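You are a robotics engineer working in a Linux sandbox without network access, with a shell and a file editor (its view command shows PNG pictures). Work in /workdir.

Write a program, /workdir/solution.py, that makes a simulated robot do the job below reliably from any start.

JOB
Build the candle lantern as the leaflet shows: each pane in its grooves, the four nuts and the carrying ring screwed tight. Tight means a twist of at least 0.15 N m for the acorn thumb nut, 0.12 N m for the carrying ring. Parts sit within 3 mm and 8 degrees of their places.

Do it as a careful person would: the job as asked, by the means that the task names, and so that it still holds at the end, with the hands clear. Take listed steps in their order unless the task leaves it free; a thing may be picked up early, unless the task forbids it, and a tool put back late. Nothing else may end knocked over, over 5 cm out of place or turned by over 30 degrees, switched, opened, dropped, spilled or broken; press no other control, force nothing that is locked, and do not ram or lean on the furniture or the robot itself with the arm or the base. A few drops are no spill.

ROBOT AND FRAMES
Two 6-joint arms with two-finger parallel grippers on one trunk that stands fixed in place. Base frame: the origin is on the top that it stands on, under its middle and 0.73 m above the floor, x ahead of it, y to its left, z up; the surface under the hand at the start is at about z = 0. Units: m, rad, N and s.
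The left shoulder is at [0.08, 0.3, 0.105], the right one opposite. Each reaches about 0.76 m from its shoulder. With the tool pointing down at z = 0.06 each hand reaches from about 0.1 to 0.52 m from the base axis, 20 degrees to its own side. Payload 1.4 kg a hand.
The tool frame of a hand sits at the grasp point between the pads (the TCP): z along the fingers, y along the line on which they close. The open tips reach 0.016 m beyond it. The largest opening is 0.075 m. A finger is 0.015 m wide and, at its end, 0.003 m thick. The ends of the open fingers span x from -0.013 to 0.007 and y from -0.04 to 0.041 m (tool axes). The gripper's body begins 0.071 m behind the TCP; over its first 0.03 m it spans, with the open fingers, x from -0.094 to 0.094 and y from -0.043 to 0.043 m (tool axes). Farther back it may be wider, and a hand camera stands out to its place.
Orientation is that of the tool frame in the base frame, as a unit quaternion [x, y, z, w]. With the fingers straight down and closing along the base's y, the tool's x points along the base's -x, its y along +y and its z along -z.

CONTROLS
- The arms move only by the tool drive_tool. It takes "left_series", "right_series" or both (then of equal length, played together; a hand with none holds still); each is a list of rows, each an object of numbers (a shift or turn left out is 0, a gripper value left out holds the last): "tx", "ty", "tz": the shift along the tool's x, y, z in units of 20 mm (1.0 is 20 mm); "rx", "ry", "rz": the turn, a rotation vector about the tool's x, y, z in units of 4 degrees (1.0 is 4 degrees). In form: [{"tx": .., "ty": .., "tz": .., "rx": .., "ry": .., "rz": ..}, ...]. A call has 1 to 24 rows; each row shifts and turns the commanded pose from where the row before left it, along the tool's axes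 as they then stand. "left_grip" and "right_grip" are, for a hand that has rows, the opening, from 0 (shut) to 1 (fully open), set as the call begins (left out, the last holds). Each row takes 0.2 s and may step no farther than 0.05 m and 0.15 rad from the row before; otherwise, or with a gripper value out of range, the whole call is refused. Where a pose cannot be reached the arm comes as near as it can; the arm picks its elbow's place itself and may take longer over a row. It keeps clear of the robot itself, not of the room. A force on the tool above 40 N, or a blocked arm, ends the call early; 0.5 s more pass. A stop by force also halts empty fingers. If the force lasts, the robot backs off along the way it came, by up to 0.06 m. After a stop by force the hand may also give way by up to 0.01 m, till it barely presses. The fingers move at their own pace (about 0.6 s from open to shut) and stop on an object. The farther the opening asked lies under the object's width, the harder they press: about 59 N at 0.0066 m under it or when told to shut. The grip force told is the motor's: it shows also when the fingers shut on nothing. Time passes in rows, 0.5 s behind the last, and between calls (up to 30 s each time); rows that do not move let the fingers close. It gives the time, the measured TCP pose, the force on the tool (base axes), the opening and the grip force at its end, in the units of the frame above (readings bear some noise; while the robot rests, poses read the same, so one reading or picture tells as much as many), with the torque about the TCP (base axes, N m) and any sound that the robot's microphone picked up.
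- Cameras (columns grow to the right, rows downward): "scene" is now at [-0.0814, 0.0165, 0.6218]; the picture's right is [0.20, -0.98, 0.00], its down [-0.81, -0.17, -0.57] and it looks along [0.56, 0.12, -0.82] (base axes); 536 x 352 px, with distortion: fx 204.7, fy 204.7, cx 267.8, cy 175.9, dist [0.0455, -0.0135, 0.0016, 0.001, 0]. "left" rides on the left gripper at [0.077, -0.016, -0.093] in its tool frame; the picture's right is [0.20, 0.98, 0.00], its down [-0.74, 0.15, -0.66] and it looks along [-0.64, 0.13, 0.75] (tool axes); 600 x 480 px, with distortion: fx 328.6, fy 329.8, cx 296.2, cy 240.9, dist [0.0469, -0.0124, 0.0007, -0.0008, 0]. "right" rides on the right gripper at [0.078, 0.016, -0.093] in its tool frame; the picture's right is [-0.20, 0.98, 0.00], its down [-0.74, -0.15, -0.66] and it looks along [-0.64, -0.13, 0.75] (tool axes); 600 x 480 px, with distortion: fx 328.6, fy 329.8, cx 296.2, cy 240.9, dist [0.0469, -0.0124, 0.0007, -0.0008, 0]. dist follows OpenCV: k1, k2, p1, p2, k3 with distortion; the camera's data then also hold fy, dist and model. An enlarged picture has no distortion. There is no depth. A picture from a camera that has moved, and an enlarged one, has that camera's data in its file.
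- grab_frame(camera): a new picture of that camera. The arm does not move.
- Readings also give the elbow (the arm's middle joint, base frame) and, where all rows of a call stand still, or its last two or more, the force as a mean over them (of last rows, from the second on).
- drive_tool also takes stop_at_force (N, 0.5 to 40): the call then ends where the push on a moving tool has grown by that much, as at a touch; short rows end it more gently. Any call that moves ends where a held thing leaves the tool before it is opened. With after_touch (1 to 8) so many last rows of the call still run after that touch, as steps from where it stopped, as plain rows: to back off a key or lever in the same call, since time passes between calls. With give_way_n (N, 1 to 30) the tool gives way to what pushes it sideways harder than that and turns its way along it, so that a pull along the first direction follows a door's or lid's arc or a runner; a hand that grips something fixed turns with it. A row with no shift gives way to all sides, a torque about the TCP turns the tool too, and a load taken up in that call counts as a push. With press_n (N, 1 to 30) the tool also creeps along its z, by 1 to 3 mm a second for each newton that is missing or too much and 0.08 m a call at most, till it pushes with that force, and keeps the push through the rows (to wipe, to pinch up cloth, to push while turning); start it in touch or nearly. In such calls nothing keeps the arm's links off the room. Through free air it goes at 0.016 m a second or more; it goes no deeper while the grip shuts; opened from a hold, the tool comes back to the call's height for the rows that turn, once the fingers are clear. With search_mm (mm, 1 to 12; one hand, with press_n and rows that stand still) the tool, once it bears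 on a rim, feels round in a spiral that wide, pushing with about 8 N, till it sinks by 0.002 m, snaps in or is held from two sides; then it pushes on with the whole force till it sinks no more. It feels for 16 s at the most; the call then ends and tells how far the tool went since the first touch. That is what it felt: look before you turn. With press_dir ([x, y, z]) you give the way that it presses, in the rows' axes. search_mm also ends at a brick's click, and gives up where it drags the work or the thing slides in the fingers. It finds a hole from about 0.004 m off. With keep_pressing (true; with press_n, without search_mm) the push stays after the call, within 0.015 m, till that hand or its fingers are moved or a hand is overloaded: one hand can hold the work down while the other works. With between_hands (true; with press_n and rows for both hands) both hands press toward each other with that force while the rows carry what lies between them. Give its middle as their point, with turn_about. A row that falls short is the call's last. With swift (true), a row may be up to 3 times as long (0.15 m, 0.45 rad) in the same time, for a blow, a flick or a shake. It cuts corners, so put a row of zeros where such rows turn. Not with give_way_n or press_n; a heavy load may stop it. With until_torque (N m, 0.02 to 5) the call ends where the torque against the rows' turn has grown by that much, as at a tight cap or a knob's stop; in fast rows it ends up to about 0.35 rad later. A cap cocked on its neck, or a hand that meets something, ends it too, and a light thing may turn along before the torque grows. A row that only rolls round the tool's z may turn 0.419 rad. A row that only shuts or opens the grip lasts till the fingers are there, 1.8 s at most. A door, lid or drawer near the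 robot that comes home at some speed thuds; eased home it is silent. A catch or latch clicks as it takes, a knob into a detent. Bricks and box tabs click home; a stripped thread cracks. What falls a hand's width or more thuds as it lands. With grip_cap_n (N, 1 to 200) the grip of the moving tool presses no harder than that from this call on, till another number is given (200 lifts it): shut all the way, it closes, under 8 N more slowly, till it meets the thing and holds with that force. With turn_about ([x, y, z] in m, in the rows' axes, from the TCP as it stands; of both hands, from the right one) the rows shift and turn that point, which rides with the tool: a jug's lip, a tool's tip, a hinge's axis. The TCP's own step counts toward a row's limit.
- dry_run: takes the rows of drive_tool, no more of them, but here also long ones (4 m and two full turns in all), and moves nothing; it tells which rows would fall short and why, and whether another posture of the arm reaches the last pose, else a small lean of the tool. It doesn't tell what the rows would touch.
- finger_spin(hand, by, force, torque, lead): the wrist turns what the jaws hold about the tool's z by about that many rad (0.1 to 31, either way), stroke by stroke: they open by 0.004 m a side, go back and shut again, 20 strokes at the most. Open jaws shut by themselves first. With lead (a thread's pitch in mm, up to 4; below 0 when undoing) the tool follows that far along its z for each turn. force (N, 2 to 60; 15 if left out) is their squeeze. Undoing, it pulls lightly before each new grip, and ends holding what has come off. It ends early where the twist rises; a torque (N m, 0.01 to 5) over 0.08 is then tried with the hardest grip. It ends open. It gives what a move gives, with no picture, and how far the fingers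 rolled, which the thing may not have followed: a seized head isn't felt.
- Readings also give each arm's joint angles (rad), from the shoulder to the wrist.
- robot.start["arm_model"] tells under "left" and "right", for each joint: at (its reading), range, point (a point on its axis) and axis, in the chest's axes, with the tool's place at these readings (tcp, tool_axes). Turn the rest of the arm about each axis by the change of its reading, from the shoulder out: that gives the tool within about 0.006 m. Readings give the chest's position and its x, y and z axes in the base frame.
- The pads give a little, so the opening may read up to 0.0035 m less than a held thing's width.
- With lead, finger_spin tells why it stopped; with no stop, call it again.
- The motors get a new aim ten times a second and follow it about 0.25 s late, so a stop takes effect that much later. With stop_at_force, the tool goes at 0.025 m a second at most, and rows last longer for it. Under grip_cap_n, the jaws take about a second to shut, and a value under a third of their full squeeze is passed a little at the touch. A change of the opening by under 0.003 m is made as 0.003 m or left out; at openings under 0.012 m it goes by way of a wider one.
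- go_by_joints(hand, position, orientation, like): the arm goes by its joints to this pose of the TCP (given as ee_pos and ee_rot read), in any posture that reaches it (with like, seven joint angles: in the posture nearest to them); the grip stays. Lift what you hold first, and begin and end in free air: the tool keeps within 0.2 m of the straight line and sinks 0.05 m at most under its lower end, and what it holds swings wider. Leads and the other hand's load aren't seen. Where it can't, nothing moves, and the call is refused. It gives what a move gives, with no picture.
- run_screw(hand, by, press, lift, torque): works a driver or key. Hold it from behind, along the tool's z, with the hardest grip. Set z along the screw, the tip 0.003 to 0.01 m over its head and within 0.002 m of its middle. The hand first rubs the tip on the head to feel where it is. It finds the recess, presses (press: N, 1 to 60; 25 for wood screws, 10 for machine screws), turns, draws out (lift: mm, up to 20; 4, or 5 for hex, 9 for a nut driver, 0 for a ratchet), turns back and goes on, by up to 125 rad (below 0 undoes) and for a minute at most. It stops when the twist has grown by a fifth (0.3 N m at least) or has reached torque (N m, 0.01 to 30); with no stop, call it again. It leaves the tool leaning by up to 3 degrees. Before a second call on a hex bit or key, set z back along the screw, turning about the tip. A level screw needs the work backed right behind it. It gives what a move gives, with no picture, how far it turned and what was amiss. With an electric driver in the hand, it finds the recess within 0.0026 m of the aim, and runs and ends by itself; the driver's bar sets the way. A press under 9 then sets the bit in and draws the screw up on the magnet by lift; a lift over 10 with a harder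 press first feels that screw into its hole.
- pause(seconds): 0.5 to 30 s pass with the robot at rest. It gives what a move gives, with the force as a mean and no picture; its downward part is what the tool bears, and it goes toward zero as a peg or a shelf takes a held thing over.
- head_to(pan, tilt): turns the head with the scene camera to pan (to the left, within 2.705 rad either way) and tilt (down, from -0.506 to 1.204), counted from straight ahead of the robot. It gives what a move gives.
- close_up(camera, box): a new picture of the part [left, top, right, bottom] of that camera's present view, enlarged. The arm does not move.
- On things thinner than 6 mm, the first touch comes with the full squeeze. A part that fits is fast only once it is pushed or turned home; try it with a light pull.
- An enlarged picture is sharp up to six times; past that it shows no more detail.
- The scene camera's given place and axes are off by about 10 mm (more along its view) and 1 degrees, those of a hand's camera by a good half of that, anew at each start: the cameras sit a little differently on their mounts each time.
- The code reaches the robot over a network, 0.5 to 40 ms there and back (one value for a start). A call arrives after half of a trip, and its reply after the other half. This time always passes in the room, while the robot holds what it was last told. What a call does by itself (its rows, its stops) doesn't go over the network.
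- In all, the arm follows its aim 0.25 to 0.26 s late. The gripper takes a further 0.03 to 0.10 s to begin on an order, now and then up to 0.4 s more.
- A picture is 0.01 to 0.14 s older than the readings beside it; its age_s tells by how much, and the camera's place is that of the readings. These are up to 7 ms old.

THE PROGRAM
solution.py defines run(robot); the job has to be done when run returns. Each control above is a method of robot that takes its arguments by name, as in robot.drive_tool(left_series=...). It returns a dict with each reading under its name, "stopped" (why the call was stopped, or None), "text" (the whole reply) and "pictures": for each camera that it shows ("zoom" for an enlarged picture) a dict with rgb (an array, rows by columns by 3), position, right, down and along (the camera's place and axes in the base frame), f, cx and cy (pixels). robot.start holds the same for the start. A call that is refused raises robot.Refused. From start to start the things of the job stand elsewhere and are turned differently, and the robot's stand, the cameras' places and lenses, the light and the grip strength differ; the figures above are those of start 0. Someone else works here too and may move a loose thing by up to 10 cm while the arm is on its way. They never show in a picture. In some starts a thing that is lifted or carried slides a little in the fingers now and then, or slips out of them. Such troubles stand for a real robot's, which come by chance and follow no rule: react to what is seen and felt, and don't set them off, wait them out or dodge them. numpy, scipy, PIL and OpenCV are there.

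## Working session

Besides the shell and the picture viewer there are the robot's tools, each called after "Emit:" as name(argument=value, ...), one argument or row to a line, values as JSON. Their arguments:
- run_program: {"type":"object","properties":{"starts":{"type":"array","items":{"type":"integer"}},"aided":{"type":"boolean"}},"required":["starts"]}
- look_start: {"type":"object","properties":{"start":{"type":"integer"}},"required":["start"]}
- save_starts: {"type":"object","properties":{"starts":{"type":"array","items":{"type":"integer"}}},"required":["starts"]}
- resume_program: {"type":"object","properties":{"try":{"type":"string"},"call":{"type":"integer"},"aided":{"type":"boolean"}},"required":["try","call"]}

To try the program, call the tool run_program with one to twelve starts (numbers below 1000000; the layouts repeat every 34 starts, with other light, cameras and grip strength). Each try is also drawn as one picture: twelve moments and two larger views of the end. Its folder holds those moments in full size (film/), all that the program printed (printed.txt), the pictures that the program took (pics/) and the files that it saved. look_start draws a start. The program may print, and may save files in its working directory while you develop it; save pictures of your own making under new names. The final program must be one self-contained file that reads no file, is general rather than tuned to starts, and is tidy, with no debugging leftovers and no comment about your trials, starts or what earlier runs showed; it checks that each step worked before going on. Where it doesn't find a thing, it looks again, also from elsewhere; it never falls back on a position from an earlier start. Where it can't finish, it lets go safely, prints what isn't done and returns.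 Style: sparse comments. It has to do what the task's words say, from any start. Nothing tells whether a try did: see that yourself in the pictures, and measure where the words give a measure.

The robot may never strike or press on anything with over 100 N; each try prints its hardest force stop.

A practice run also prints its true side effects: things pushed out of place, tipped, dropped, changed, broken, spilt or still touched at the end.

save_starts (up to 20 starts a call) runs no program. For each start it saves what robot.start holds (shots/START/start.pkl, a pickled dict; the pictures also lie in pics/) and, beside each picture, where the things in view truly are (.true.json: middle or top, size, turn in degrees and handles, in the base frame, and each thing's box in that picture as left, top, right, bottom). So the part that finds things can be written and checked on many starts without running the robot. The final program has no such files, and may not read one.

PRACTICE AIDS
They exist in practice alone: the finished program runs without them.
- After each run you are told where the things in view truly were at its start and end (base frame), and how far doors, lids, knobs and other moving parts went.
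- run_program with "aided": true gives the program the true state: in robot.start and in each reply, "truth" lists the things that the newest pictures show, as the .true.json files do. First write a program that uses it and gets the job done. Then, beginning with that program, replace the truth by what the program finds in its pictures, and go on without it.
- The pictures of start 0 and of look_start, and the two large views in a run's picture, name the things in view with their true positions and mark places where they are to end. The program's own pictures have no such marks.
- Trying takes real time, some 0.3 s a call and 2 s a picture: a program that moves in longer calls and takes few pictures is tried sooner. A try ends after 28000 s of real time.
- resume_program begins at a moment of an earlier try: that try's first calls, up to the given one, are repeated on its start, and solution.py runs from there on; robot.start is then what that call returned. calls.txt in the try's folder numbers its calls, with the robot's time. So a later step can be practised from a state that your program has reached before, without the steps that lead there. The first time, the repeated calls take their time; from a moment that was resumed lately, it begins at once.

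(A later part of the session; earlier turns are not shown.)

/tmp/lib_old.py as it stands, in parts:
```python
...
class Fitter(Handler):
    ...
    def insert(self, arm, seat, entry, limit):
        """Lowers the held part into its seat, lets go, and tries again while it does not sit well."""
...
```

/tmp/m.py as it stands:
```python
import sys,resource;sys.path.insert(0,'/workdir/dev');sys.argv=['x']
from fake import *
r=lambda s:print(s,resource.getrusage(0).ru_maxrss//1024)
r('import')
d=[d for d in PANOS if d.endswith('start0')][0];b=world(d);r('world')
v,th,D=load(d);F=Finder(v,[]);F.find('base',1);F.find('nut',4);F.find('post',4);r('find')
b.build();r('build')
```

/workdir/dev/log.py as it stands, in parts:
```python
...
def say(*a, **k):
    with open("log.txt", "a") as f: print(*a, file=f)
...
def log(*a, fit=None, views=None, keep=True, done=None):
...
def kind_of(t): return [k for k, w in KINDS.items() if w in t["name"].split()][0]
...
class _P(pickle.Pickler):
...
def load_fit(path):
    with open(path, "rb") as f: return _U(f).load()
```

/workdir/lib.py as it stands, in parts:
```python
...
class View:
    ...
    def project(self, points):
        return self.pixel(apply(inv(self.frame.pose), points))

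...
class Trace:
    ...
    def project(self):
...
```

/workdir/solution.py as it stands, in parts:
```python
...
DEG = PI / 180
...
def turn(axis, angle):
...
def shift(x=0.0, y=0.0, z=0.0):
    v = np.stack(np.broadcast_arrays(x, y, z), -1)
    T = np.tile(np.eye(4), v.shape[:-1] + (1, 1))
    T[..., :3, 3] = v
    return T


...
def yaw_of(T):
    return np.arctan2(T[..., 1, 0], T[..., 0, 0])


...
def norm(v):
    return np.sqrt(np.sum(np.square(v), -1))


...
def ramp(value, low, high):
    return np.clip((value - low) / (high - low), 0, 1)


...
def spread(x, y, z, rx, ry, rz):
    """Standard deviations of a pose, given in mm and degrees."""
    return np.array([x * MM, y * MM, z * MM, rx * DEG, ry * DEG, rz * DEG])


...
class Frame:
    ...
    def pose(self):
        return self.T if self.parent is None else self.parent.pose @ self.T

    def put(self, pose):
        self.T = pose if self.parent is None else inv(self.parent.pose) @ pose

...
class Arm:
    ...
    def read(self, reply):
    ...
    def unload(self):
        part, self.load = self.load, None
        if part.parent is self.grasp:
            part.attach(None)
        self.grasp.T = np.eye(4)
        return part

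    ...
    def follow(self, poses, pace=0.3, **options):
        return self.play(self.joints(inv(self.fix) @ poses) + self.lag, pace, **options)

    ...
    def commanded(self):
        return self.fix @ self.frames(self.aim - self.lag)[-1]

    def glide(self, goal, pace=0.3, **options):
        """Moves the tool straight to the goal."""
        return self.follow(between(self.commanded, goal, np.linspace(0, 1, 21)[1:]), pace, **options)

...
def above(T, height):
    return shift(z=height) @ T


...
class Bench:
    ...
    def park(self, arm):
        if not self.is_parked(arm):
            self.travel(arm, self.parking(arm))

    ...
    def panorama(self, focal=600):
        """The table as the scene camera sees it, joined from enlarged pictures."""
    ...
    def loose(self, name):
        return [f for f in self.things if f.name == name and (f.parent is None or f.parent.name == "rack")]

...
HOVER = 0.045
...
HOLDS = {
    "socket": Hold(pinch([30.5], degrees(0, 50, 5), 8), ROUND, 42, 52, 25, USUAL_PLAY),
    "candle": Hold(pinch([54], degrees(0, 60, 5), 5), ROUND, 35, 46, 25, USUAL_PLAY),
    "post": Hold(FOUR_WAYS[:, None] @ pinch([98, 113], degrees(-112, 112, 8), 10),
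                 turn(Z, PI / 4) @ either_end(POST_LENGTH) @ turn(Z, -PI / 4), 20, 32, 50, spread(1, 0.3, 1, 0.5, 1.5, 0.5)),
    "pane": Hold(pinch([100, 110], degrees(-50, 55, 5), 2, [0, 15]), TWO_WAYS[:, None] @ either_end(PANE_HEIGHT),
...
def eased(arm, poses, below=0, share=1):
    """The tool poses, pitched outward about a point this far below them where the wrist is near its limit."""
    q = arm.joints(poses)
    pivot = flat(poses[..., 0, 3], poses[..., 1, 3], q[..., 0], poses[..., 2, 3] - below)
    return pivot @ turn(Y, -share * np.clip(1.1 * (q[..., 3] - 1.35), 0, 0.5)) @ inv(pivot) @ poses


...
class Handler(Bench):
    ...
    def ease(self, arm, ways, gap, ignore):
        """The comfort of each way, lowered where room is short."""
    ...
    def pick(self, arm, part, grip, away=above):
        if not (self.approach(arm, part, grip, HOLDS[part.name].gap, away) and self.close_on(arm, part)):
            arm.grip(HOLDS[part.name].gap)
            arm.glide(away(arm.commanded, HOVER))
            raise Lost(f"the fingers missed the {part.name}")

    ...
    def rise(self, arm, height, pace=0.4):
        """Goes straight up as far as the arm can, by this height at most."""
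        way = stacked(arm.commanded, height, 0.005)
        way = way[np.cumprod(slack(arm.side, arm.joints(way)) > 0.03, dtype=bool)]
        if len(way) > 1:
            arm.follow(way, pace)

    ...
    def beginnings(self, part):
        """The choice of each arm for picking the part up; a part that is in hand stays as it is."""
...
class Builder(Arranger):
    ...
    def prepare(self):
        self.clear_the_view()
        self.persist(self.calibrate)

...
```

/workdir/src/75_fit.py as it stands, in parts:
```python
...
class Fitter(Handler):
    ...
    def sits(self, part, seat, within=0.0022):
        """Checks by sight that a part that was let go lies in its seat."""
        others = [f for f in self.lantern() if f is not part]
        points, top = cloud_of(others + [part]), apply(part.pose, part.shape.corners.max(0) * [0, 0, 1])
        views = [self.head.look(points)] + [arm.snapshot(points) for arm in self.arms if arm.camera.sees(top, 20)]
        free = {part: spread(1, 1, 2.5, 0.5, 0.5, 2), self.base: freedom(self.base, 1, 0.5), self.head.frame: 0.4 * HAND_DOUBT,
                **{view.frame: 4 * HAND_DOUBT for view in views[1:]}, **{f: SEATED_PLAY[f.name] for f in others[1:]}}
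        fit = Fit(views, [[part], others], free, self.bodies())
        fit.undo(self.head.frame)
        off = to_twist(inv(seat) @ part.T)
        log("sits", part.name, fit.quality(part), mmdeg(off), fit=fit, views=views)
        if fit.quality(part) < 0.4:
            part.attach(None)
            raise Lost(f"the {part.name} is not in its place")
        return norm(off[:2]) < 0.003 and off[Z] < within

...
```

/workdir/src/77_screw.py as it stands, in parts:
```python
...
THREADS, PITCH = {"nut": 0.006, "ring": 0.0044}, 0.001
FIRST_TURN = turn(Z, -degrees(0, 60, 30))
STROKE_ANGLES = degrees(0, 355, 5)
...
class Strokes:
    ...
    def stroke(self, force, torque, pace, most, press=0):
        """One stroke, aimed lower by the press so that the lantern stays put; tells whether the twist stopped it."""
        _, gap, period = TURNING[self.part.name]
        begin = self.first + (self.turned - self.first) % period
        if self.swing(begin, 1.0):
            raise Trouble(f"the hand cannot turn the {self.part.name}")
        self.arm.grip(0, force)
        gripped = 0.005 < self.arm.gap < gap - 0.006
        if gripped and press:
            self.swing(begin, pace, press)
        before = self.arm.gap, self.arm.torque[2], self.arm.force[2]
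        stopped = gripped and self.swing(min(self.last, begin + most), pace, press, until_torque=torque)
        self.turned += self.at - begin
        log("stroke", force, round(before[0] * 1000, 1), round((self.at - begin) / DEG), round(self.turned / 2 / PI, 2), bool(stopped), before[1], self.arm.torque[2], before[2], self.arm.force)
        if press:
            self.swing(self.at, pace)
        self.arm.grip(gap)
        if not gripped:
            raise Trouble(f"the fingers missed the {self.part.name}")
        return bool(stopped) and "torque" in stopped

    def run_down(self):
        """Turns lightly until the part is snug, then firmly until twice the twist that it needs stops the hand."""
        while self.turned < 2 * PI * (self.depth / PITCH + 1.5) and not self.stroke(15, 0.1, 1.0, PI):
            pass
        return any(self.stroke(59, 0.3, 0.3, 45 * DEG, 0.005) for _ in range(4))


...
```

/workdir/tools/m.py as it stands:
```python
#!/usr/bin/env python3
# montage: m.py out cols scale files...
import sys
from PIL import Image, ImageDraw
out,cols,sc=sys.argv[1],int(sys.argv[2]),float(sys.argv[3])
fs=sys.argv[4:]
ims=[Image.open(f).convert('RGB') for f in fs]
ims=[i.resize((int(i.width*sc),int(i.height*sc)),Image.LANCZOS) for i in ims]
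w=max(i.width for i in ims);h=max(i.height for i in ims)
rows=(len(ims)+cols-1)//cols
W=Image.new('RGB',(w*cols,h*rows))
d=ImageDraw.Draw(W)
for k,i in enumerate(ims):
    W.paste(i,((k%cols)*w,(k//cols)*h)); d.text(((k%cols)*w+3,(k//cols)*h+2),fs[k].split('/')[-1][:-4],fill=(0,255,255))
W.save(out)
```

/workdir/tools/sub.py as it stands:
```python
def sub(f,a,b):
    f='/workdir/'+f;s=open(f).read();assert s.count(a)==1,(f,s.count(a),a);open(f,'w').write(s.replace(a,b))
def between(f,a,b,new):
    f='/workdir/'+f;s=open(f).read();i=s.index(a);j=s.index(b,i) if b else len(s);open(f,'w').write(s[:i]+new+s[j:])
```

```bash
cd /workdir && cat > /tmp/p2.py <<'E'
import sys; sys.path.insert(0, "/workdir/tools")
from sub import *
sub("src/77_screw.py", '''        return bool(stopped) and "torque" in stopped
''', '''        return bool(stopped) and stopped != "out of reach"
''')
sub("src/77_screw.py", '''        """Turns lightly until the part is snug, then firmly until twice the twist that it needs stops the hand."""''',
 '''        """Turns lightly until the part is snug, then firmly until well over the twist that it needs stops the hand."""''')
sub("src/77_screw.py", "self.stroke(59, 0.3, 0.3, 45 * DEG, 0.005) for _ in range(4))", "self.stroke(59, TWISTS[self.part.name], 0.3, 35 * DEG, 0.005) for _ in range(4))")
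sub("src/77_screw.py", 'FIRST_TURN =', 'TWISTS = {"nut": 0.3, "ring": 0.2}\nFIRST_TURN =')
sub("src/75_fit.py", "free = {part: spread(1, 1, 2.5, 0.5, 0.5, 2), self.base", 'yaw = 8 if part.name == "ring" else 2\n        free = {part: spread(1, 1, 2.5, 0.5, 0.5, yaw), self.base')
E
python3 /tmp/p2.py; cat > dev/x1.py <<'E'
@guarded
def run(robot):
    BAD[0] = 99
    b = Builder(robot); b.prepare()
    rng = np.random.default_rng(int(abs(b.base.T[0, 3]) * 1e6))
    for name, count in (("pane", 4), ("nut", 4), ("ring", 1), ("candle", 1), ("socket", 1)):
        for i, part in enumerate(b.loose(name)[:count]):
            try:
                choice = max(b.beginnings(part), key=lambda c: c.ease.max()); arm = choice.arm
                k = np.argmax(np.minimum(choice.ease, 0.9) + 0.1 * rng.random(len(choice.ease)))
                if choice.ease[k] < 0.3: continue
                part.put(choice.poses[k]); before = part.pose
                b.pick(arm, part, HOLDS[name].grips[k])
                heights = np.linspace(0, 0.14, 29)
                way = eased(arm, above(arm.commanded, heights), arm.commanded[2, 3], ramp(heights, 0.026, HOVER))
                good = (b.ease(arm, way[:, None], arm.gap, ()) > 0.2) | (heights < 0.031)
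                way = way[np.cumprod(good, dtype=bool)]
                n = min(len(way) - 1, rng.integers(6, 12))
                arm.follow(way[:n], 0.4)
                if name != "pane" and (name != "nut" or i > 0):
                    H = arm.commanded; way = (shift(*H[:3, 3]) @ turn(Z, yaw_of(H)) @ turn(Y, 0.9 * (1 if H[2, 2] < -0.9 else -1) * 0.6) @ turn(Z, -yaw_of(H)) @ shift(*-H[:3, 3]) @ H)[None]
                    way = above(way, 0.03); arm.glide(way[0]); way = above(way[0], np.linspace(0, 0.02, 5)); n = 0
                tilt = np.arccos(np.clip(abs(part.pose[2, 2]), 0, 1)) / DEG; z = part.pose[2, 3]
                gap = arm.gap + 0.005; arm.unload()
                arm.follow(way[n:], 0.4, gap=gap)
                b.things.remove(part) if name != "pane" else part.put(before)
                b.park(arm); robot.grab_frame(camera="scene")
                near = sorted((t for t in robot.truth if kind_of_safe(t) == name), key=lambda t: norm(np.array(t["centre"][:2]) - before[:2, 3]))[:1]
                print(name, round(z * 1000), round(tilt), [(np.round((np.array(t["centre"]) - before[:3, 3] * [1, 1, 0]) * 1000).astype(int).tolist(), t["tilt"]) for t in near])
            except Trouble as t:
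                say("TROUBLE", t)
                for arm in b.arms:
                    if arm.load: arm.unload()
                    b.rise(arm, 0.1)
    for arm in b.arms: b.park(arm)
    view = b.panorama(); robot.grab_frame(camera="scene")
    with open("drop.pkl", "wb") as f: _P(f).dump((b, view, robot.truth))
def kind_of_safe(t):
    try: return None if "rack" in t["name"] else kind_of(t)
    except IndexError: return None
E
./build.sh dev/log.py dev/x1.py && python3 -c "import ast;ast.parse(open('solution.py').read())" && cat tools/fake.sh && sed -n 1,91p dev/fake.py | cut -c1-200 | head -100
```

```text
#!/bin/bash
# fake.sh starts... : kinematic dry runs on two CPUs
cd /workdir; a=();b=();i=0; for s in "$@"; do if ((i%2)); then a+=($s); else b+=($s); fi; i=$((i+1)); done
(timeout 570 python3 dev/fake.py ${a[@]} > /tmp/f1.txt 2>&1 & timeout 570 python3 dev/fake.py ${b[@]} > /tmp/f2.txt 2>&1; wait); cat /tmp/f1.txt /tmp/f2.txt | cut -c1-${CUT:-700}
"""Kinematic dry run of the whole program with perfect sight."""
from lay import *
import lib,time,sys,os,traceback
VERB=os.environ.get('V');OUT=[]
def log(*a,**k):
    if a[0]=='TROUBLE' and sum('!!' in o for o in OUT)>1:raise SystemError(a[1])
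    if VERB and a[0] not in('settle','miss','peck','stroke','slot','gripped','at grip'):print(*[round(float(x),2) if isinstance(x,(float,np.floating)) else x for x in a])
    if a[0]=='plan':OUT.append('%s%s%.1f'%(a[1][:2],a[3][0].upper(),a[2]))
    if a[0]=='passes':OUT[-1]+='>%.1f'%a[1]
    if a[0]=='relocate':OUT.append('(mv %s %.1f)'%(a[1],a[2]))
    if a[0]=='drag':OUT.append('(drag %d,%d)'%(1000*norm(a[1]-B[0].base.T[:2,3]),wrap(a[2]*DEG-yaw_of(B[0].base.T))/DEG))
    if a[0]=='site':OUT.append('site%.2f'%a[1])
    if a[0]=='strokes':OUT.append('s%d'%a[3])
    if a[0]=='TROUBLE':OUT.append('!!'+str(a[1]))
lib.log=log;lib.mmdeg=lambda x:np.r_[x[:3]*1000,x[3:]/DEG];B=[None]
class Robot:
    def __init__(s,n):s.start=pickle.load(open(f'/workdir/shots/{n}/start.pkl','rb'));s.t=0;s.turned={}
def send(arm,path,gap=None,**o):
    b=B[0];b.robot.t+=.5+.2*len(path);arm.aim=np.array(path[-1]);arm.update(arm.aim)
    if slack(arm.side,np.array(path)).min()<-.02:OUT.append('!!slack%.2f'%slack(arm.side,np.array(path)).min())
    if len(path)>1 and norm(path[0]-path[-1])>1e-6:
        P=cloud_of(b.other(arm).bodies+[b.mast]);c=arm.clearance(np.array(path),P).min()
        near=apply(arm.hand.pose,[0,0,.005]);P=cloud_of([f for f in b.things if f is not arm.load]);fr=arm.frames(np.array(path))
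        c2=min(HANDS[arm.side].nearest(fr[-1],P).min(),*[sh.nearest(fr[k],P).min() for k,sh in ARM_LINKS.items()])
        st=[f.name for f in traceback.extract_stack()]
        if (c<-.001 or c2<.002) and 'drag' not in st:OUT.append('<%s %s>'%('.'.join(st[-5:-2]),limits(b,arm,np.array(path),arm.gap,[],0,True)))
    if gap is not None:
        if gap==0:
            p=apply(arm.hand.pose,[0,0,.005]);f=min(b.things,key=lambda f:norm(cloud_of([f])-p).min()-.02*(f.name in('ring','nut','socket','candle')))
            gap=.0055 if f.name=='base' else float(np.min(HOLDS[f.name].width)) if f.name in HOLDS else 0
        arm.gap=gap;arm.squeeze=10
        for finger,side in zip(arm.fingers,(1,-1)):finger.T=shift(y=side*gap/2)
Arm.send=send
_sw=Strokes.swing
def swing(s,angle,pace,**o):
    if o and s.turned>2*PI*1.8:s.turned=2*PI*6;return 'stop'
    return _sw(s,angle,pace,**o)
Strokes.swing=swing
def inspect(b,arm,doubt,limit):
    if not b.watching and limit<.0005:b.watching=b.watch(b.other(arm),arm.load.pose[:3,3],np.cross([0,0,1],unit(arm.hand.pose[:3,1])))
    return True
def grooves(b,post):
    m=apply(post.pose,post.shape.core);b.watch(b.left if m[Y]>0 else b.right,m,post.pose[:3,Z],.7);post.T=post.T@FOUR_WAYS[b.rng.integers(4)];post.shape=SHAPES['grooved post']
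Builder.locate=lambda *a:None;Builder.inspect=inspect;Builder.sits=lambda *a:True;Builder.find_grooves=grooves
Builder.survey=lambda b:[b.park(a) for a in b.arms]
def limits(b,arm,q,gap,ignore,headroom=.008,other=False):
    frames=arm.frames(q);R={}
    for name,points in [(f.name,cloud_of([f])) for f in b.things+[b.mast]+b.other(arm).bodies*other if f not in ignore and f is not arm.load]+[('fence',apply(a.pedestal.pose,FENCE.cloud)) for a in b.a
        for k,shape in ARM_LINKS.items():
            if name!='fence':R['L%d-'%k+name]=min(R.get('L%d-'%k+name,1),((shape.nearest(frames[k],points)-.008)*FAR/(FAR-.008)).min())
        for n,(T,shape,m) in zip('hff',gripper(arm.side,frames[-1],gap,headroom)):R[n+'-'+name]=min(R.get(n+'-'+name,1),(shape.nearest(T,points)-m).min())
    for n,(T,shape,m) in zip('hff',gripper(arm.side,frames[-1],gap,headroom)):
        c=apply(T,shape.corners);R[n+'-table']=c[...,2].min()-m;R[n+'-self']=ARM_LINKS[1].distance(apply(inv(frames[1]),c)).min()
    return ' '.join('%s%+d'%(k,round(v*1000)) for k,v in R.items() if v<.007)
def why(b,part,poses,top=HOVER,turns=STILL):
    W=tool_ways(part.name,poses,top,turns);W=W[downward(W)]
    for arm in b.arms:
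        q=arm.joints(W);c=comfort(arm.side,q);e=b.ease(arm,W,HOLDS[part.name].gap,[part]);ks=np.flatnonzero(c>.2);ks=ks[np.argsort(-e[ks])]
        print('   ',arm.name,len(ks),*['| e%.2f c%.2f t%d h%d %s'%(e[k],c[k],np.arccos(-W[k,0,2,2])/DEG,np.arctan2(W[k,0,1,2],W[k,0,0,2])/DEG,limits(b,arm,q[k],HOLDS[part.name].gap,[part])) for k in k
_f=Builder.fetch
def fetch(b,part,seats,top,turns=STILL):
    try:return _f(b,part,seats,top,turns)
    except Trouble as t:
        if os.environ.get('W') and 'no arm' in str(t):
            print(t,'part',part.pose[:2,3].round(2),round(yaw_of(part.pose)/DEG),'base',b.base.T[:2,3].round(2),round(yaw_of(b.base.T)/DEG),'seat',(b.base.pose@seats[0])[:2,3].round(2))
            why(b,part,part.pose@HOLDS[part.name].symmetry);why(b,part,b.base.pose@seats,top,turns);raise SystemError
        raise
Builder.fetch=fetch
_r=Bench.route
def route(b,arm,goal,gap):
    p=_r(b,arm,goal,gap)
    if p is None and os.environ.get('W'):print('NO ROUTE',OUT[-1],arm.name,arm.q.round(2),goal.round(2),limits(b,arm,arm.q[None],gap,[],0,True),'/',limits(b,arm,goal[None],gap,[],0,True),arm.frames(go
    return p
Bench.route=route
def world(d,spin=0):
    v,th,D=load(d);b=B[0]=Builder(Robot(d.split('start')[-1]))
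    for a in b.arms:a.update(b.parking(a));a.aim=a.q
    b.base=[t for t in th if t.name=='base'][0];F=Finder(v,[])
    th=[t for t in th if t.name not in('ring','pane')];F.known+=th
    b.things=th+F.find_leaflet()+F.find_rack(SLOTS)+F.find('ring',1);b.base.T=b.base.T@turn(Z,spin*DEG);OUT.clear()
    return b
if __name__=='__main__':
  for d in PANOS:
    n=d.split('start')[-1]
    if n not in sys.argv[1:]:continue
    b=world(d,float(os.environ.get('SPIN',0)));t0=time.process_time();before=draw(b.things,n)
    import signal;signal.signal(signal.SIGALRM,lambda *a:1/0);signal.alarm(int(os.environ.get('T',100)))
    try:b.build()
    except SystemError:pass
    except Exception:OUT.append(traceback.format_exc()[-int(os.environ.get('TB',160)):])
    print(n,' '.join(OUT),'sim %ds cpu %ds'%(b.robot.t,time.process_time()-t0),flush=True)
```

```bash
cd /workdir && sed -i 's/def swing(s,angle,pace,\*\*o):/def swing(s,angle,pace,press=0,**o):/; s/return _sw(s,angle,pace,\*\*o)/return _sw(s,angle,pace,press,**o)/' dev/fake.py && W=1 CUT=600 tools/fake.sh 13 16
```

```text
16 site0.00 (drag 30,9) (mv post 0.9) (mv nut 0.2) (mv ring 0.4) site0.96 soL0.8 caL0.9 (mv post 0.9) (mv nut 1.0) (mv ring 0.4) poL0.0>0.7 poL0.0>0.6 poL0.6 poL0.0>0.7 paL0.9 paR1.0 paL0.8 paR0.8 roL1.1 nuL1.1 s145 nuL1.1 s115 nuR1.0 s130 nuR0.6 s145 riL0.2 (mv ring 1.1) riL1.1 s115 sim 1220s cpu 55s
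13 site0.00 (drag 12,7) (mv ring 0.4) site0.64 soR0.6 caR1.1 (mv ring 0.4) poL0.3>0.7 poL0.0>0.9 poR0.3>1.0 poL0.0>0.5 paR1.1 paR0.8 paR0.3>0.8 paL0.0>0.6 roR1.1 nuR1.1 s140 nuR1.1 s135 nuR1.1 s135 nuR0.5 s140 riL0.0 (mv ring 1.1) riR1.1 s109 sim 1233s cpu 32s
```

Emit:
run_program(
  starts=[0,2,3,5,9,10],
  aided=true,
)

```text
start 0: the program ran to its end; ended at 378 s after 213 calls; force stops 0; side effects: none; picture: runs/041_start0/film.png
truly, at the start (base frame, m): lantern base middle [0.246, 0.109, 0.079], turned 95.0 degrees; candle socket middle [0.496, 0.198, 0.018], turned -89.0 degrees; wax candle middle [0.359, 0.291, 0.032], turned 129.0 degrees; grooved corner post middle [0.248, 0.288, 0.01], turned -66.0 degrees; amber pane middle [0.182, -0.125, 0.067], turned -104.0 degrees; grooved corner post middle [0.449, 0.373, 0.01], turned -59.0 degrees; amber pane middle [0.228, -0.137, 0.067], turned -104.0 degrees; grooved corner post middle [0.239, 0.398, 0.01], turned -110.0 degrees; amber pane middle [0.264, -0.145, 0.067], turned -104.0 degrees; grooved corner post middle [0.235, 0.554, 0.01], turned -99.0 degrees; amber pane middle [0.304, -0.156, 0.067], turned -104.0 degrees; lantern roof middle [0.513, 0.001, 0.037], turned 63.0 degrees; acorn thumb nut middle [0.091, 0.071, 0.015], turned 15.0 degrees; acorn thumb nut middle [0.25, -0.008, 0.015], turned -25.0 degrees; acorn thumb nut middle [0.384, 0.226, 0.015], turned -138.0 degrees; acorn thumb nut middle [0.363, 0.055, 0.015], turned -9.0 degrees
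truly, at the end (base frame, m): lantern base middle [0.246, 0.109, 0.079], turned 95.0 degrees; candle socket middle [0.464, 0.197, 0.018], turned -89.0 degrees; wax candle middle [0.375, 0.297, 0.018], turned 115.0 degrees; grooved corner post middle [0.248, 0.288, 0.01], turned -66.0 degrees; amber pane middle [0.18, -0.126, 0.067], turned -104.0 degrees; grooved corner post middle [0.449, 0.373, 0.01], turned -59.0 degrees; amber pane middle [0.229, -0.138, 0.067], turned -104.0 degrees; grooved corner post middle [0.239, 0.398, 0.01], turned -110.0 degrees; amber pane middle [0.268, -0.145, 0.068], turned -104.0 degrees; grooved corner post middle [0.235, 0.554, 0.01], turned -99.0 degrees; amber pane middle [0.304, -0.156, 0.067], turned -104.0 degrees; lantern roof middle [0.513, 0.001, 0.037], turned 63.0 degrees; acorn thumb nut middle [0.091, 0.071, 0.015], turned 15.0 degrees; acorn thumb nut middle [0.326, 0.009, 0.011], turned -46.0 degrees; acorn thumb nut middle [0.393, 0.237, 0.015], turned -140.0 degrees; acorn thumb nut middle [0.363, 0.067, 0.015], turned -9.0 degrees
pane 53 2 [([-1, 0, 67], 4)]
pane 46 3 [([7, -1, 67], 5)]
pane 31 2 [([5, 2, 68], 1)]
pane 55 2 [([1, 2, 67], 3)]
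nut 60 31 [([-2, 14, 15], 0)]
nut 62 30 [([6, 13, 15], 0)]
nut 74 30 [([76, 19, 11], 90)]
ring 58 31 []
candle 72 31 [([13, 9, 18], 90)]
socket 77 31 [([-34, 3, 18], 0)]

start 2: the program ran to its end; ended at 369 s after 199 calls; force stops 0; side effects: none; picture: runs/041_start2/film.png
truly, at the start (base frame, m): lantern base middle [0.304, 0.036, 0.079], turned -83.0 degrees; candle socket middle [0.467, 0.204, 0.018], turned -10.0 degrees; wax candle middle [0.269, -0.094, 0.032], turned -137.0 degrees; grooved corner post middle [0.307, 0.221, 0.01], turned -122.0 degrees; amber pane middle [0.258, -0.304, 0.067], turned -93.0 degrees; grooved corner post middle [0.444, 0.286, 0.01], turned -67.0 degrees; amber pane middle [0.309, -0.309, 0.067], turned -93.0 degrees; grooved corner post middle [0.252, 0.299, 0.01], turned -93.0 degrees; amber pane middle [0.342, -0.308, 0.067], turned -93.0 degrees; amber pane middle [0.384, -0.311, 0.067], turned -93.0 degrees; lantern roof middle [0.465, 0.05, 0.037], turned -90.0 degrees; acorn thumb nut middle [0.127, 0.054, 0.015], turned -122.0 degrees; acorn thumb nut middle [0.193, 0.065, 0.015], turned 106.0 degrees; acorn thumb nut middle [0.382, -0.168, 0.015], turned -32.0 degrees; acorn thumb nut middle [0.099, -0.144, 0.015], turned 85.0 degrees; carrying ring middle [0.439, -0.051, 0.029], turned 7.0 degrees
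truly, at the end (base frame, m): lantern base middle [0.304, 0.036, 0.079], turned -83.0 degrees; candle socket middle [0.45, 0.206, 0.022], turned -116.0 degrees; wax candle middle [0.25, -0.097, 0.018], turned -81.0 degrees; grooved corner post middle [0.307, 0.221, 0.01], turned -122.0 degrees; amber pane middle [0.257, -0.316, 0.077], turned -91.0 degrees; grooved corner post middle [0.443, 0.286, 0.01], turned -67.0 degrees; amber pane middle [0.309, -0.309, 0.067], turned -93.0 degrees; grooved corner post middle [0.252, 0.299, 0.01], turned -93.0 degrees; amber pane middle [0.342, -0.308, 0.067], turned -93.0 degrees; grooved corner post middle [0.24, 0.442, 0.01], turned -59.0 degrees; amber pane middle [0.39, -0.311, 0.068], turned -93.0 degrees; lantern roof middle [0.465, 0.05, 0.037], turned -90.0 degrees; acorn thumb nut middle [0.149, -0.02, 0.011], turned -166.0 degrees; acorn thumb nut middle [0.181, 0.056, 0.015], turned 107.0 degrees; acorn thumb nut middle [0.461, -0.172, 0.011], turned -91.0 degrees; acorn thumb nut middle [0.086, -0.128, 0.011], turned 40.0 degrees
pane 43 5 [([-4, -10, 77], 16)]
pane 46 6 [([3, 1, 68], 1)]
nut 28 0 [([-10, 19, 11], 90)]
nut 83 30 [([-8, -7, 15], 0)]
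nut 67 30 [([58, 4, 15], 0)]
nut 72 30 [([81, -2, 11], 90)]
ring 72 31 []
candle 77 30 [([-16, -2, 18], 90)]
socket 71 31 [([-14, 2, 22], 50)]

start 3: the program ran to its end; ended at 377 s after 222 calls; force stops 0; side effects: none; picture: runs/041_start3/film.png
truly, at the start (base frame, m): lantern base middle [0.268, -0.115, 0.079], turned 101.0 degrees; candle socket middle [0.211, 0.083, 0.018], turned -75.0 degrees; wax candle middle [0.526, 0.093, 0.032], turned -158.0 degrees; grooved corner post middle [0.427, 0.089, 0.01], turned -114.0 degrees; amber pane middle [0.361, -0.38, 0.067], turned -89.0 degrees; grooved corner post middle [0.273, 0.212, 0.01], turned -100.0 degrees; amber pane middle [0.408, -0.379, 0.067], turned -89.0 degrees; grooved corner post middle [0.42, 0.209, 0.01], turned -111.0 degrees; amber pane middle [0.445, -0.378, 0.067], turned -89.0 degrees; grooved corner post middle [0.464, 0.27, 0.01], turned -94.0 degrees; amber pane middle [0.487, -0.377, 0.067], turned -89.0 degrees; lantern roof middle [0.477, -0.042, 0.037], turned 177.0 degrees; acorn thumb nut middle [0.491, -0.205, 0.015], turned -61.0 degrees; acorn thumb nut middle [0.322, -0.486, 0.015], turned -166.0 degrees; acorn thumb nut middle [0.274, -0.255, 0.015], turned -172.0 degrees; acorn thumb nut middle [0.135, -0.159, 0.015], turned -147.0 degrees
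truly, at the end (base frame, m): lantern base middle [0.268, -0.115, 0.079], turned 101.0 degrees; candle socket middle [0.244, 0.103, 0.022], turned -64.0 degrees; wax candle middle [0.509, 0.1, 0.018], turned -113.0 degrees; grooved corner post middle [0.427, 0.089, 0.01], turned -114.0 degrees; amber pane middle [0.359, -0.381, 0.067], turned -89.0 degrees; grooved corner post middle [0.273, 0.212, 0.01], turned -100.0 degrees; amber pane middle [0.404, -0.38, 0.068], turned -89.0 degrees; grooved corner post middle [0.42, 0.209, 0.01], turned -111.0 degrees; amber pane middle [0.442, -0.378, 0.067], turned -89.0 degrees; grooved corner post middle [0.464, 0.27, 0.01], turned -94.0 degrees; amber pane middle [0.465, -0.375, 0.084], turned -87.0 degrees; lantern roof middle [0.477, -0.042, 0.037], turned 177.0 degrees; acorn thumb nut middle [0.477, -0.211, 0.015], turned -72.0 degrees; acorn thumb nut middle [0.322, -0.487, 0.015], turned -166.0 degrees; acorn thumb nut middle [0.278, -0.244, 0.011], turned 156.0 degrees; acorn thumb nut middle [0.148, -0.157, 0.015], turned -146.0 degrees
pane 49 14 [([-41, -4, 86], 24)]
pane 30 3 [([-12, -4, 68], 0)]
pane 40 3 [([-15, -4, 67], 5)]
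nut 43 0 [([-11, -3, 15], 0)]
nut 69 30 [([-7, 9, 11], 90)]
nut 61 30 [([-25, -9, 15], 0)]
nut 59 31 [([3, 1, 15], 0)]
ring 64 30 []
candle 67 30 [([-26, 4, 18], 90)]
socket 70 30 [([23, 18, 22], 50)]

start 5: the program ran to its end; ended at 406 s after 221 calls; force stops 0; side effects: none; picture: runs/041_start5/film.png
truly, at the start (base frame, m): lantern base middle [0.274, -0.102, 0.079], turned 18.0 degrees; candle socket middle [0.293, 0.079, 0.018], turned -14.0 degrees; wax candle middle [0.147, -0.021, 0.032], turned 78.0 degrees; grooved corner post middle [0.458, 0.148, 0.01], turned -102.0 degrees; amber pane middle [0.314, -0.369, 0.067], turned -76.0 degrees; grooved corner post middle [0.461, 0.208, 0.01], turned -98.0 degrees; amber pane middle [0.36, -0.358, 0.067], turned -76.0 degrees; grooved corner post middle [0.226, 0.239, 0.01], turned -70.0 degrees; amber pane middle [0.396, -0.349, 0.067], turned -76.0 degrees; grooved corner post middle [0.429, 0.314, 0.01], turned -95.0 degrees; amber pane middle [0.437, -0.339, 0.067], turned -76.0 degrees; lantern roof middle [0.45, -0.026, 0.037], turned -81.0 degrees; acorn thumb nut middle [0.173, 0.07, 0.015], turned 104.0 degrees; acorn thumb nut middle [0.49, -0.136, 0.015], turned 176.0 degrees; acorn thumb nut middle [0.195, -0.431, 0.015], turned 34.0 degrees; acorn thumb nut middle [0.231, -0.296, 0.015], turned 164.0 degrees
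truly, at the end (base frame, m): lantern base middle [0.274, -0.102, 0.079], turned 18.0 degrees; candle socket middle [0.298, 0.101, 0.018], turned -14.0 degrees; wax candle middle [0.156, -0.007, 0.018], turned 146.0 degrees; grooved corner post middle [0.458, 0.148, 0.01], turned -102.0 degrees; amber pane middle [0.317, -0.369, 0.068], turned -77.0 degrees; grooved corner post middle [0.461, 0.208, 0.01], turned -98.0 degrees; amber pane middle [0.353, -0.36, 0.067], turned -76.0 degrees; grooved corner post middle [0.226, 0.239, 0.01], turned -70.0 degrees; amber pane middle [0.374, -0.353, 0.08], turned -76.0 degrees; grooved corner post middle [0.429, 0.314, 0.01], turned -95.0 degrees; amber pane middle [0.437, -0.338, 0.068], turned -77.0 degrees; lantern roof middle [0.45, -0.026, 0.037], turned -81.0 degrees; acorn thumb nut middle [0.183, 0.078, 0.015], turned 104.0 degrees; acorn thumb nut middle [0.482, -0.149, 0.015], turned 177.0 degrees; acorn thumb nut middle [0.198, -0.421, 0.015], turned 32.0 degrees; acorn thumb nut middle [0.236, -0.36, 0.011], turned -175.0 degrees
pane 35 2 [([-1, -2, 68], 0)]
pane 36 2 [([1, -1, 67], 3)]
pane 50 3 [([-24, -6, 80], 25)]
pane 48 3 [([-3, -1, 68], 2)]
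nut 39 0 [([4, -65, 11], 90)]
nut 54 29 [([-9, -15, 15], 0)]
nut 80 31 [([11, 8, 15], 0)]
nut 66 31 [([2, 10, 15], 0)]
ring 57 30 []
candle 74 30 [([9, 14, 18], 90)]
socket 77 30 [([4, 21, 18], 0)]

start 9: the program ran to its end; ended at 362 s after 209 calls; force stops 0; side effects: none; picture: runs/041_start9/film.png
truly, at the start (base frame, m): lantern base middle [0.301, -0.086, 0.079], turned -101.0 degrees; candle socket middle [0.135, 0.183, 0.018], turned 169.0 degrees; wax candle middle [0.433, -0.277, 0.032], turned -37.0 degrees; grooved corner post middle [0.264, 0.046, 0.01], turned -110.0 degrees; amber pane middle [0.263, -0.411, 0.067], turned -83.0 degrees; grooved corner post middle [0.424, 0.172, 0.01], turned -90.0 degrees; amber pane middle [0.31, -0.405, 0.067], turned -83.0 degrees; grooved corner post middle [0.394, 0.247, 0.01], turned -76.0 degrees; amber pane middle [0.346, -0.4, 0.067], turned -83.0 degrees; grooved corner post middle [0.29, 0.352, 0.01], turned -84.0 degrees; amber pane middle [0.388, -0.395, 0.067], turned -83.0 degrees; lantern roof middle [0.469, -0.074, 0.037], turned -95.0 degrees; acorn thumb nut middle [0.478, -0.338, 0.015], turned 136.0 degrees; acorn thumb nut middle [0.191, -0.016, 0.015], turned -70.0 degrees; acorn thumb nut middle [0.283, -0.21, 0.015], turned 22.0 degrees; acorn thumb nut middle [0.439, -0.219, 0.015], turned 24.0 degrees
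truly, at the end (base frame, m): lantern base middle [0.301, -0.086, 0.079], turned -101.0 degrees; candle socket middle [0.172, 0.173, 0.018], turned 170.0 degrees; wax candle middle [0.413, -0.28, 0.018], turned -78.0 degrees; grooved corner post middle [0.264, 0.046, 0.01], turned -110.0 degrees; amber pane middle [0.262, -0.41, 0.067], turned -83.0 degrees; grooved corner post middle [0.424, 0.172, 0.01], turned -90.0 degrees; amber pane middle [0.303, -0.405, 0.067], turned -83.0 degrees; grooved corner post middle [0.394, 0.247, 0.01], turned -76.0 degrees; amber pane middle [0.346, -0.401, 0.067], turned -83.0 degrees; grooved corner post middle [0.29, 0.352, 0.01], turned -84.0 degrees; amber pane middle [0.387, -0.396, 0.067], turned -83.0 degrees; lantern roof middle [0.469, -0.074, 0.037], turned -95.0 degrees; acorn thumb nut middle [0.459, -0.306, 0.011], turned -149.0 degrees; acorn thumb nut middle [0.216, -0.052, 0.011], turned 4.0 degrees; acorn thumb nut middle [0.296, -0.215, 0.015], turned 22.0 degrees; acorn thumb nut middle [0.442, -0.233, 0.015], turned 24.0 degrees
pane 51 3 [([-6, -1, 67], 3)]
pane 50 3 [([-5, -1, 67], 3)]
pane 51 2 [([-6, 1, 67], 5)]
pane 40 2 [([-5, 0, 67], 3)]
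nut 38 0 [([21, -37, 11], 90)]
nut 80 31 [([-23, 34, 11], 90)]
nut 83 30 [([9, -5, 15], 0)]
nut 68 30 [([-1, -12, 15], 0)]
ring 77 31 []
candle 76 30 [([-23, -2, 18], 90)]
socket 74 30 [([32, -11, 18], 0)]

start 10: the program ran to its end; ended at 414 s after 223 calls; force stops 1, the hardest at 40 N; side effects: none; picture: runs/041_start10/film.png
truly, at the start (base frame, m): lantern base middle [0.268, -0.002, 0.079], turned -8.0 degrees; candle socket middle [0.192, 0.197, 0.018], turned -44.0 degrees; wax candle middle [0.294, -0.186, 0.032], turned -51.0 degrees; grooved corner post middle [0.424, 0.173, 0.01], turned -105.0 degrees; amber pane middle [0.39, -0.264, 0.067], turned -129.0 degrees; grooved corner post middle [0.338, 0.228, 0.01], turned -93.0 degrees; amber pane middle [0.427, -0.294, 0.067], turned -129.0 degrees; grooved corner post middle [0.277, 0.311, 0.01], turned -91.0 degrees; amber pane middle [0.455, -0.317, 0.067], turned -129.0 degrees; grooved corner post middle [0.231, 0.391, 0.01], turned -121.0 degrees; amber pane middle [0.488, -0.343, 0.067], turned -129.0 degrees; lantern roof middle [0.442, 0.009, 0.037], turned -169.0 degrees; acorn thumb nut middle [0.501, -0.128, 0.015], turned -146.0 degrees; acorn thumb nut middle [0.23, -0.118, 0.015], turned -79.0 degrees; acorn thumb nut middle [0.555, -0.136, 0.015], turned 123.0 degrees; acorn thumb nut middle [0.351, -0.111, 0.015], turned 69.0 degrees
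truly, at the end (base frame, m): lantern base middle [0.268, -0.002, 0.079], turned -8.0 degrees; candle socket middle [0.177, 0.142, 0.022], turned -34.0 degrees; wax candle middle [0.301, -0.191, 0.018], turned -131.0 degrees; grooved corner post middle [0.424, 0.173, 0.01], turned -105.0 degrees; amber pane middle [0.388, -0.265, 0.067], turned -129.0 degrees; grooved corner post middle [0.338, 0.228, 0.01], turned -93.0 degrees; amber pane middle [0.427, -0.294, 0.067], turned -129.0 degrees; grooved corner post middle [0.277, 0.311, 0.01], turned -91.0 degrees; amber pane middle [0.454, -0.318, 0.067], turned -129.0 degrees; grooved corner post middle [0.231, 0.391, 0.01], turned -121.0 degrees; amber pane middle [0.487, -0.344, 0.067], turned -128.0 degrees; lantern roof middle [0.442, 0.009, 0.037], turned -169.0 degrees; acorn thumb nut middle [0.505, -0.097, 0.011], turned -134.0 degrees; acorn thumb nut middle [0.247, -0.119, 0.012], turned -95.0 degrees; acorn thumb nut middle [0.582, -0.203, 0.015], turned 122.0 degrees; acorn thumb nut middle [0.361, -0.107, 0.011], turned 118.0 degrees
pane 46 2 [([9, 0, 67], 4)]
pane 50 3 [([16, -2, 67], 3)]
pane 55 2 [([10, 0, 67], 4)]
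pane 34 2 [([10, 1, 67], 4)]
nut 64 30 [([24, 0, 12], 120)]
nut 66 31 [([16, 6, 11], 90)]
ring 67 31 []
candle 61 31 [([15, -4, 18], 90)]
socket 59 31 [([-12, -55, 22], 50)]
```

```bash
cd /workdir && cat > dev/s5.py <<'E'
import sys, glob; sys.path.insert(0, ".")
exec(open("lib.py").read()); exec(open("dev/log.py").read())
class R: pass
ROBOT[0] = R()
ims = []
for s in (0, 2, 3, 5, 9, 10):
    b, view, truth = load_fit(f"runs/041_start{s}/drop.pkl")
    uv = view.project(np.array([(0.08, 0.45, 0), (0.08, -0.5, 0), (0.6, 0, 0.05)])); 
    im = view.rgb[int(uv[2, 1]):int(uv[0, 1]), max(0, int(uv[0, 0]) + 60):int(uv[1, 0])]
    cv2.imwrite(f"/tmp/d{s}.png", im[..., ::-1]); print(s, im.shape)
E
python3 dev/s5.py; python3 tools/m.py /tmp/a.png 2 0.85 /tmp/d{0,2,3,5,9,10}.png; grep -h "TROUBLE\|!!" runs/041_*/log.txt | cut -c1-200
```

```text
0 (377, 850, 3)
2 (369, 847, 3)
3 (377, 869, 3)
5 (376, 849, 3)
9 (386, 856, 3)
10 (386, 858, 3)
TROUBLE the left arm finds no free way
TROUBLE the nut is not where it was
   !! 133 drive_tool None ['left hand out of reach, approached as far as the arm can: row 1 (row 1: joint 4 at its end (1 is at the shoulder); short by 0.005 m and 0.0 rad)']
   !! 148 drive_tool None ['right hand out of reach, approached as far as the arm can: row 3 (row 3: joint 4 at its end (1 is at the shoulder); short by 0.006 m and 0.0 rad)']
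   !! 149 drive_tool stopped in row 12 (right hand): the force on the tool passed its limit at 40 N (the readings are from after the stop); the commanded pose is now the measured one []
TROUBLE the right arm was stopped in row 12 (right hand): the force on the tool passed its limit at 40 N (the readings are from after the stop); the commanded pose is now the measured one
TROUBLE the fingers missed the pane
   !! 89 drive_tool None ['right hand out of reach, approached as far as the arm can: row 3 (row 3: joint 4 at its end (1 is at the shoulder); short by 0.005 m and 0.0 rad)']
   !! 156 drive_tool None ['right hand out of reach, approached as far as the arm can: row 1 (row 1: joint 4 at its end (1 is at the shoulder); short by 0.003 m and 0.0 rad)']
   !! 140 drive_tool None ['right hand out of reach, approached as far as the arm can: row 3 (row 3: joint 4 at its end (1 is at the shoulder); short by 0.007 m and 0.0 rad)']
```

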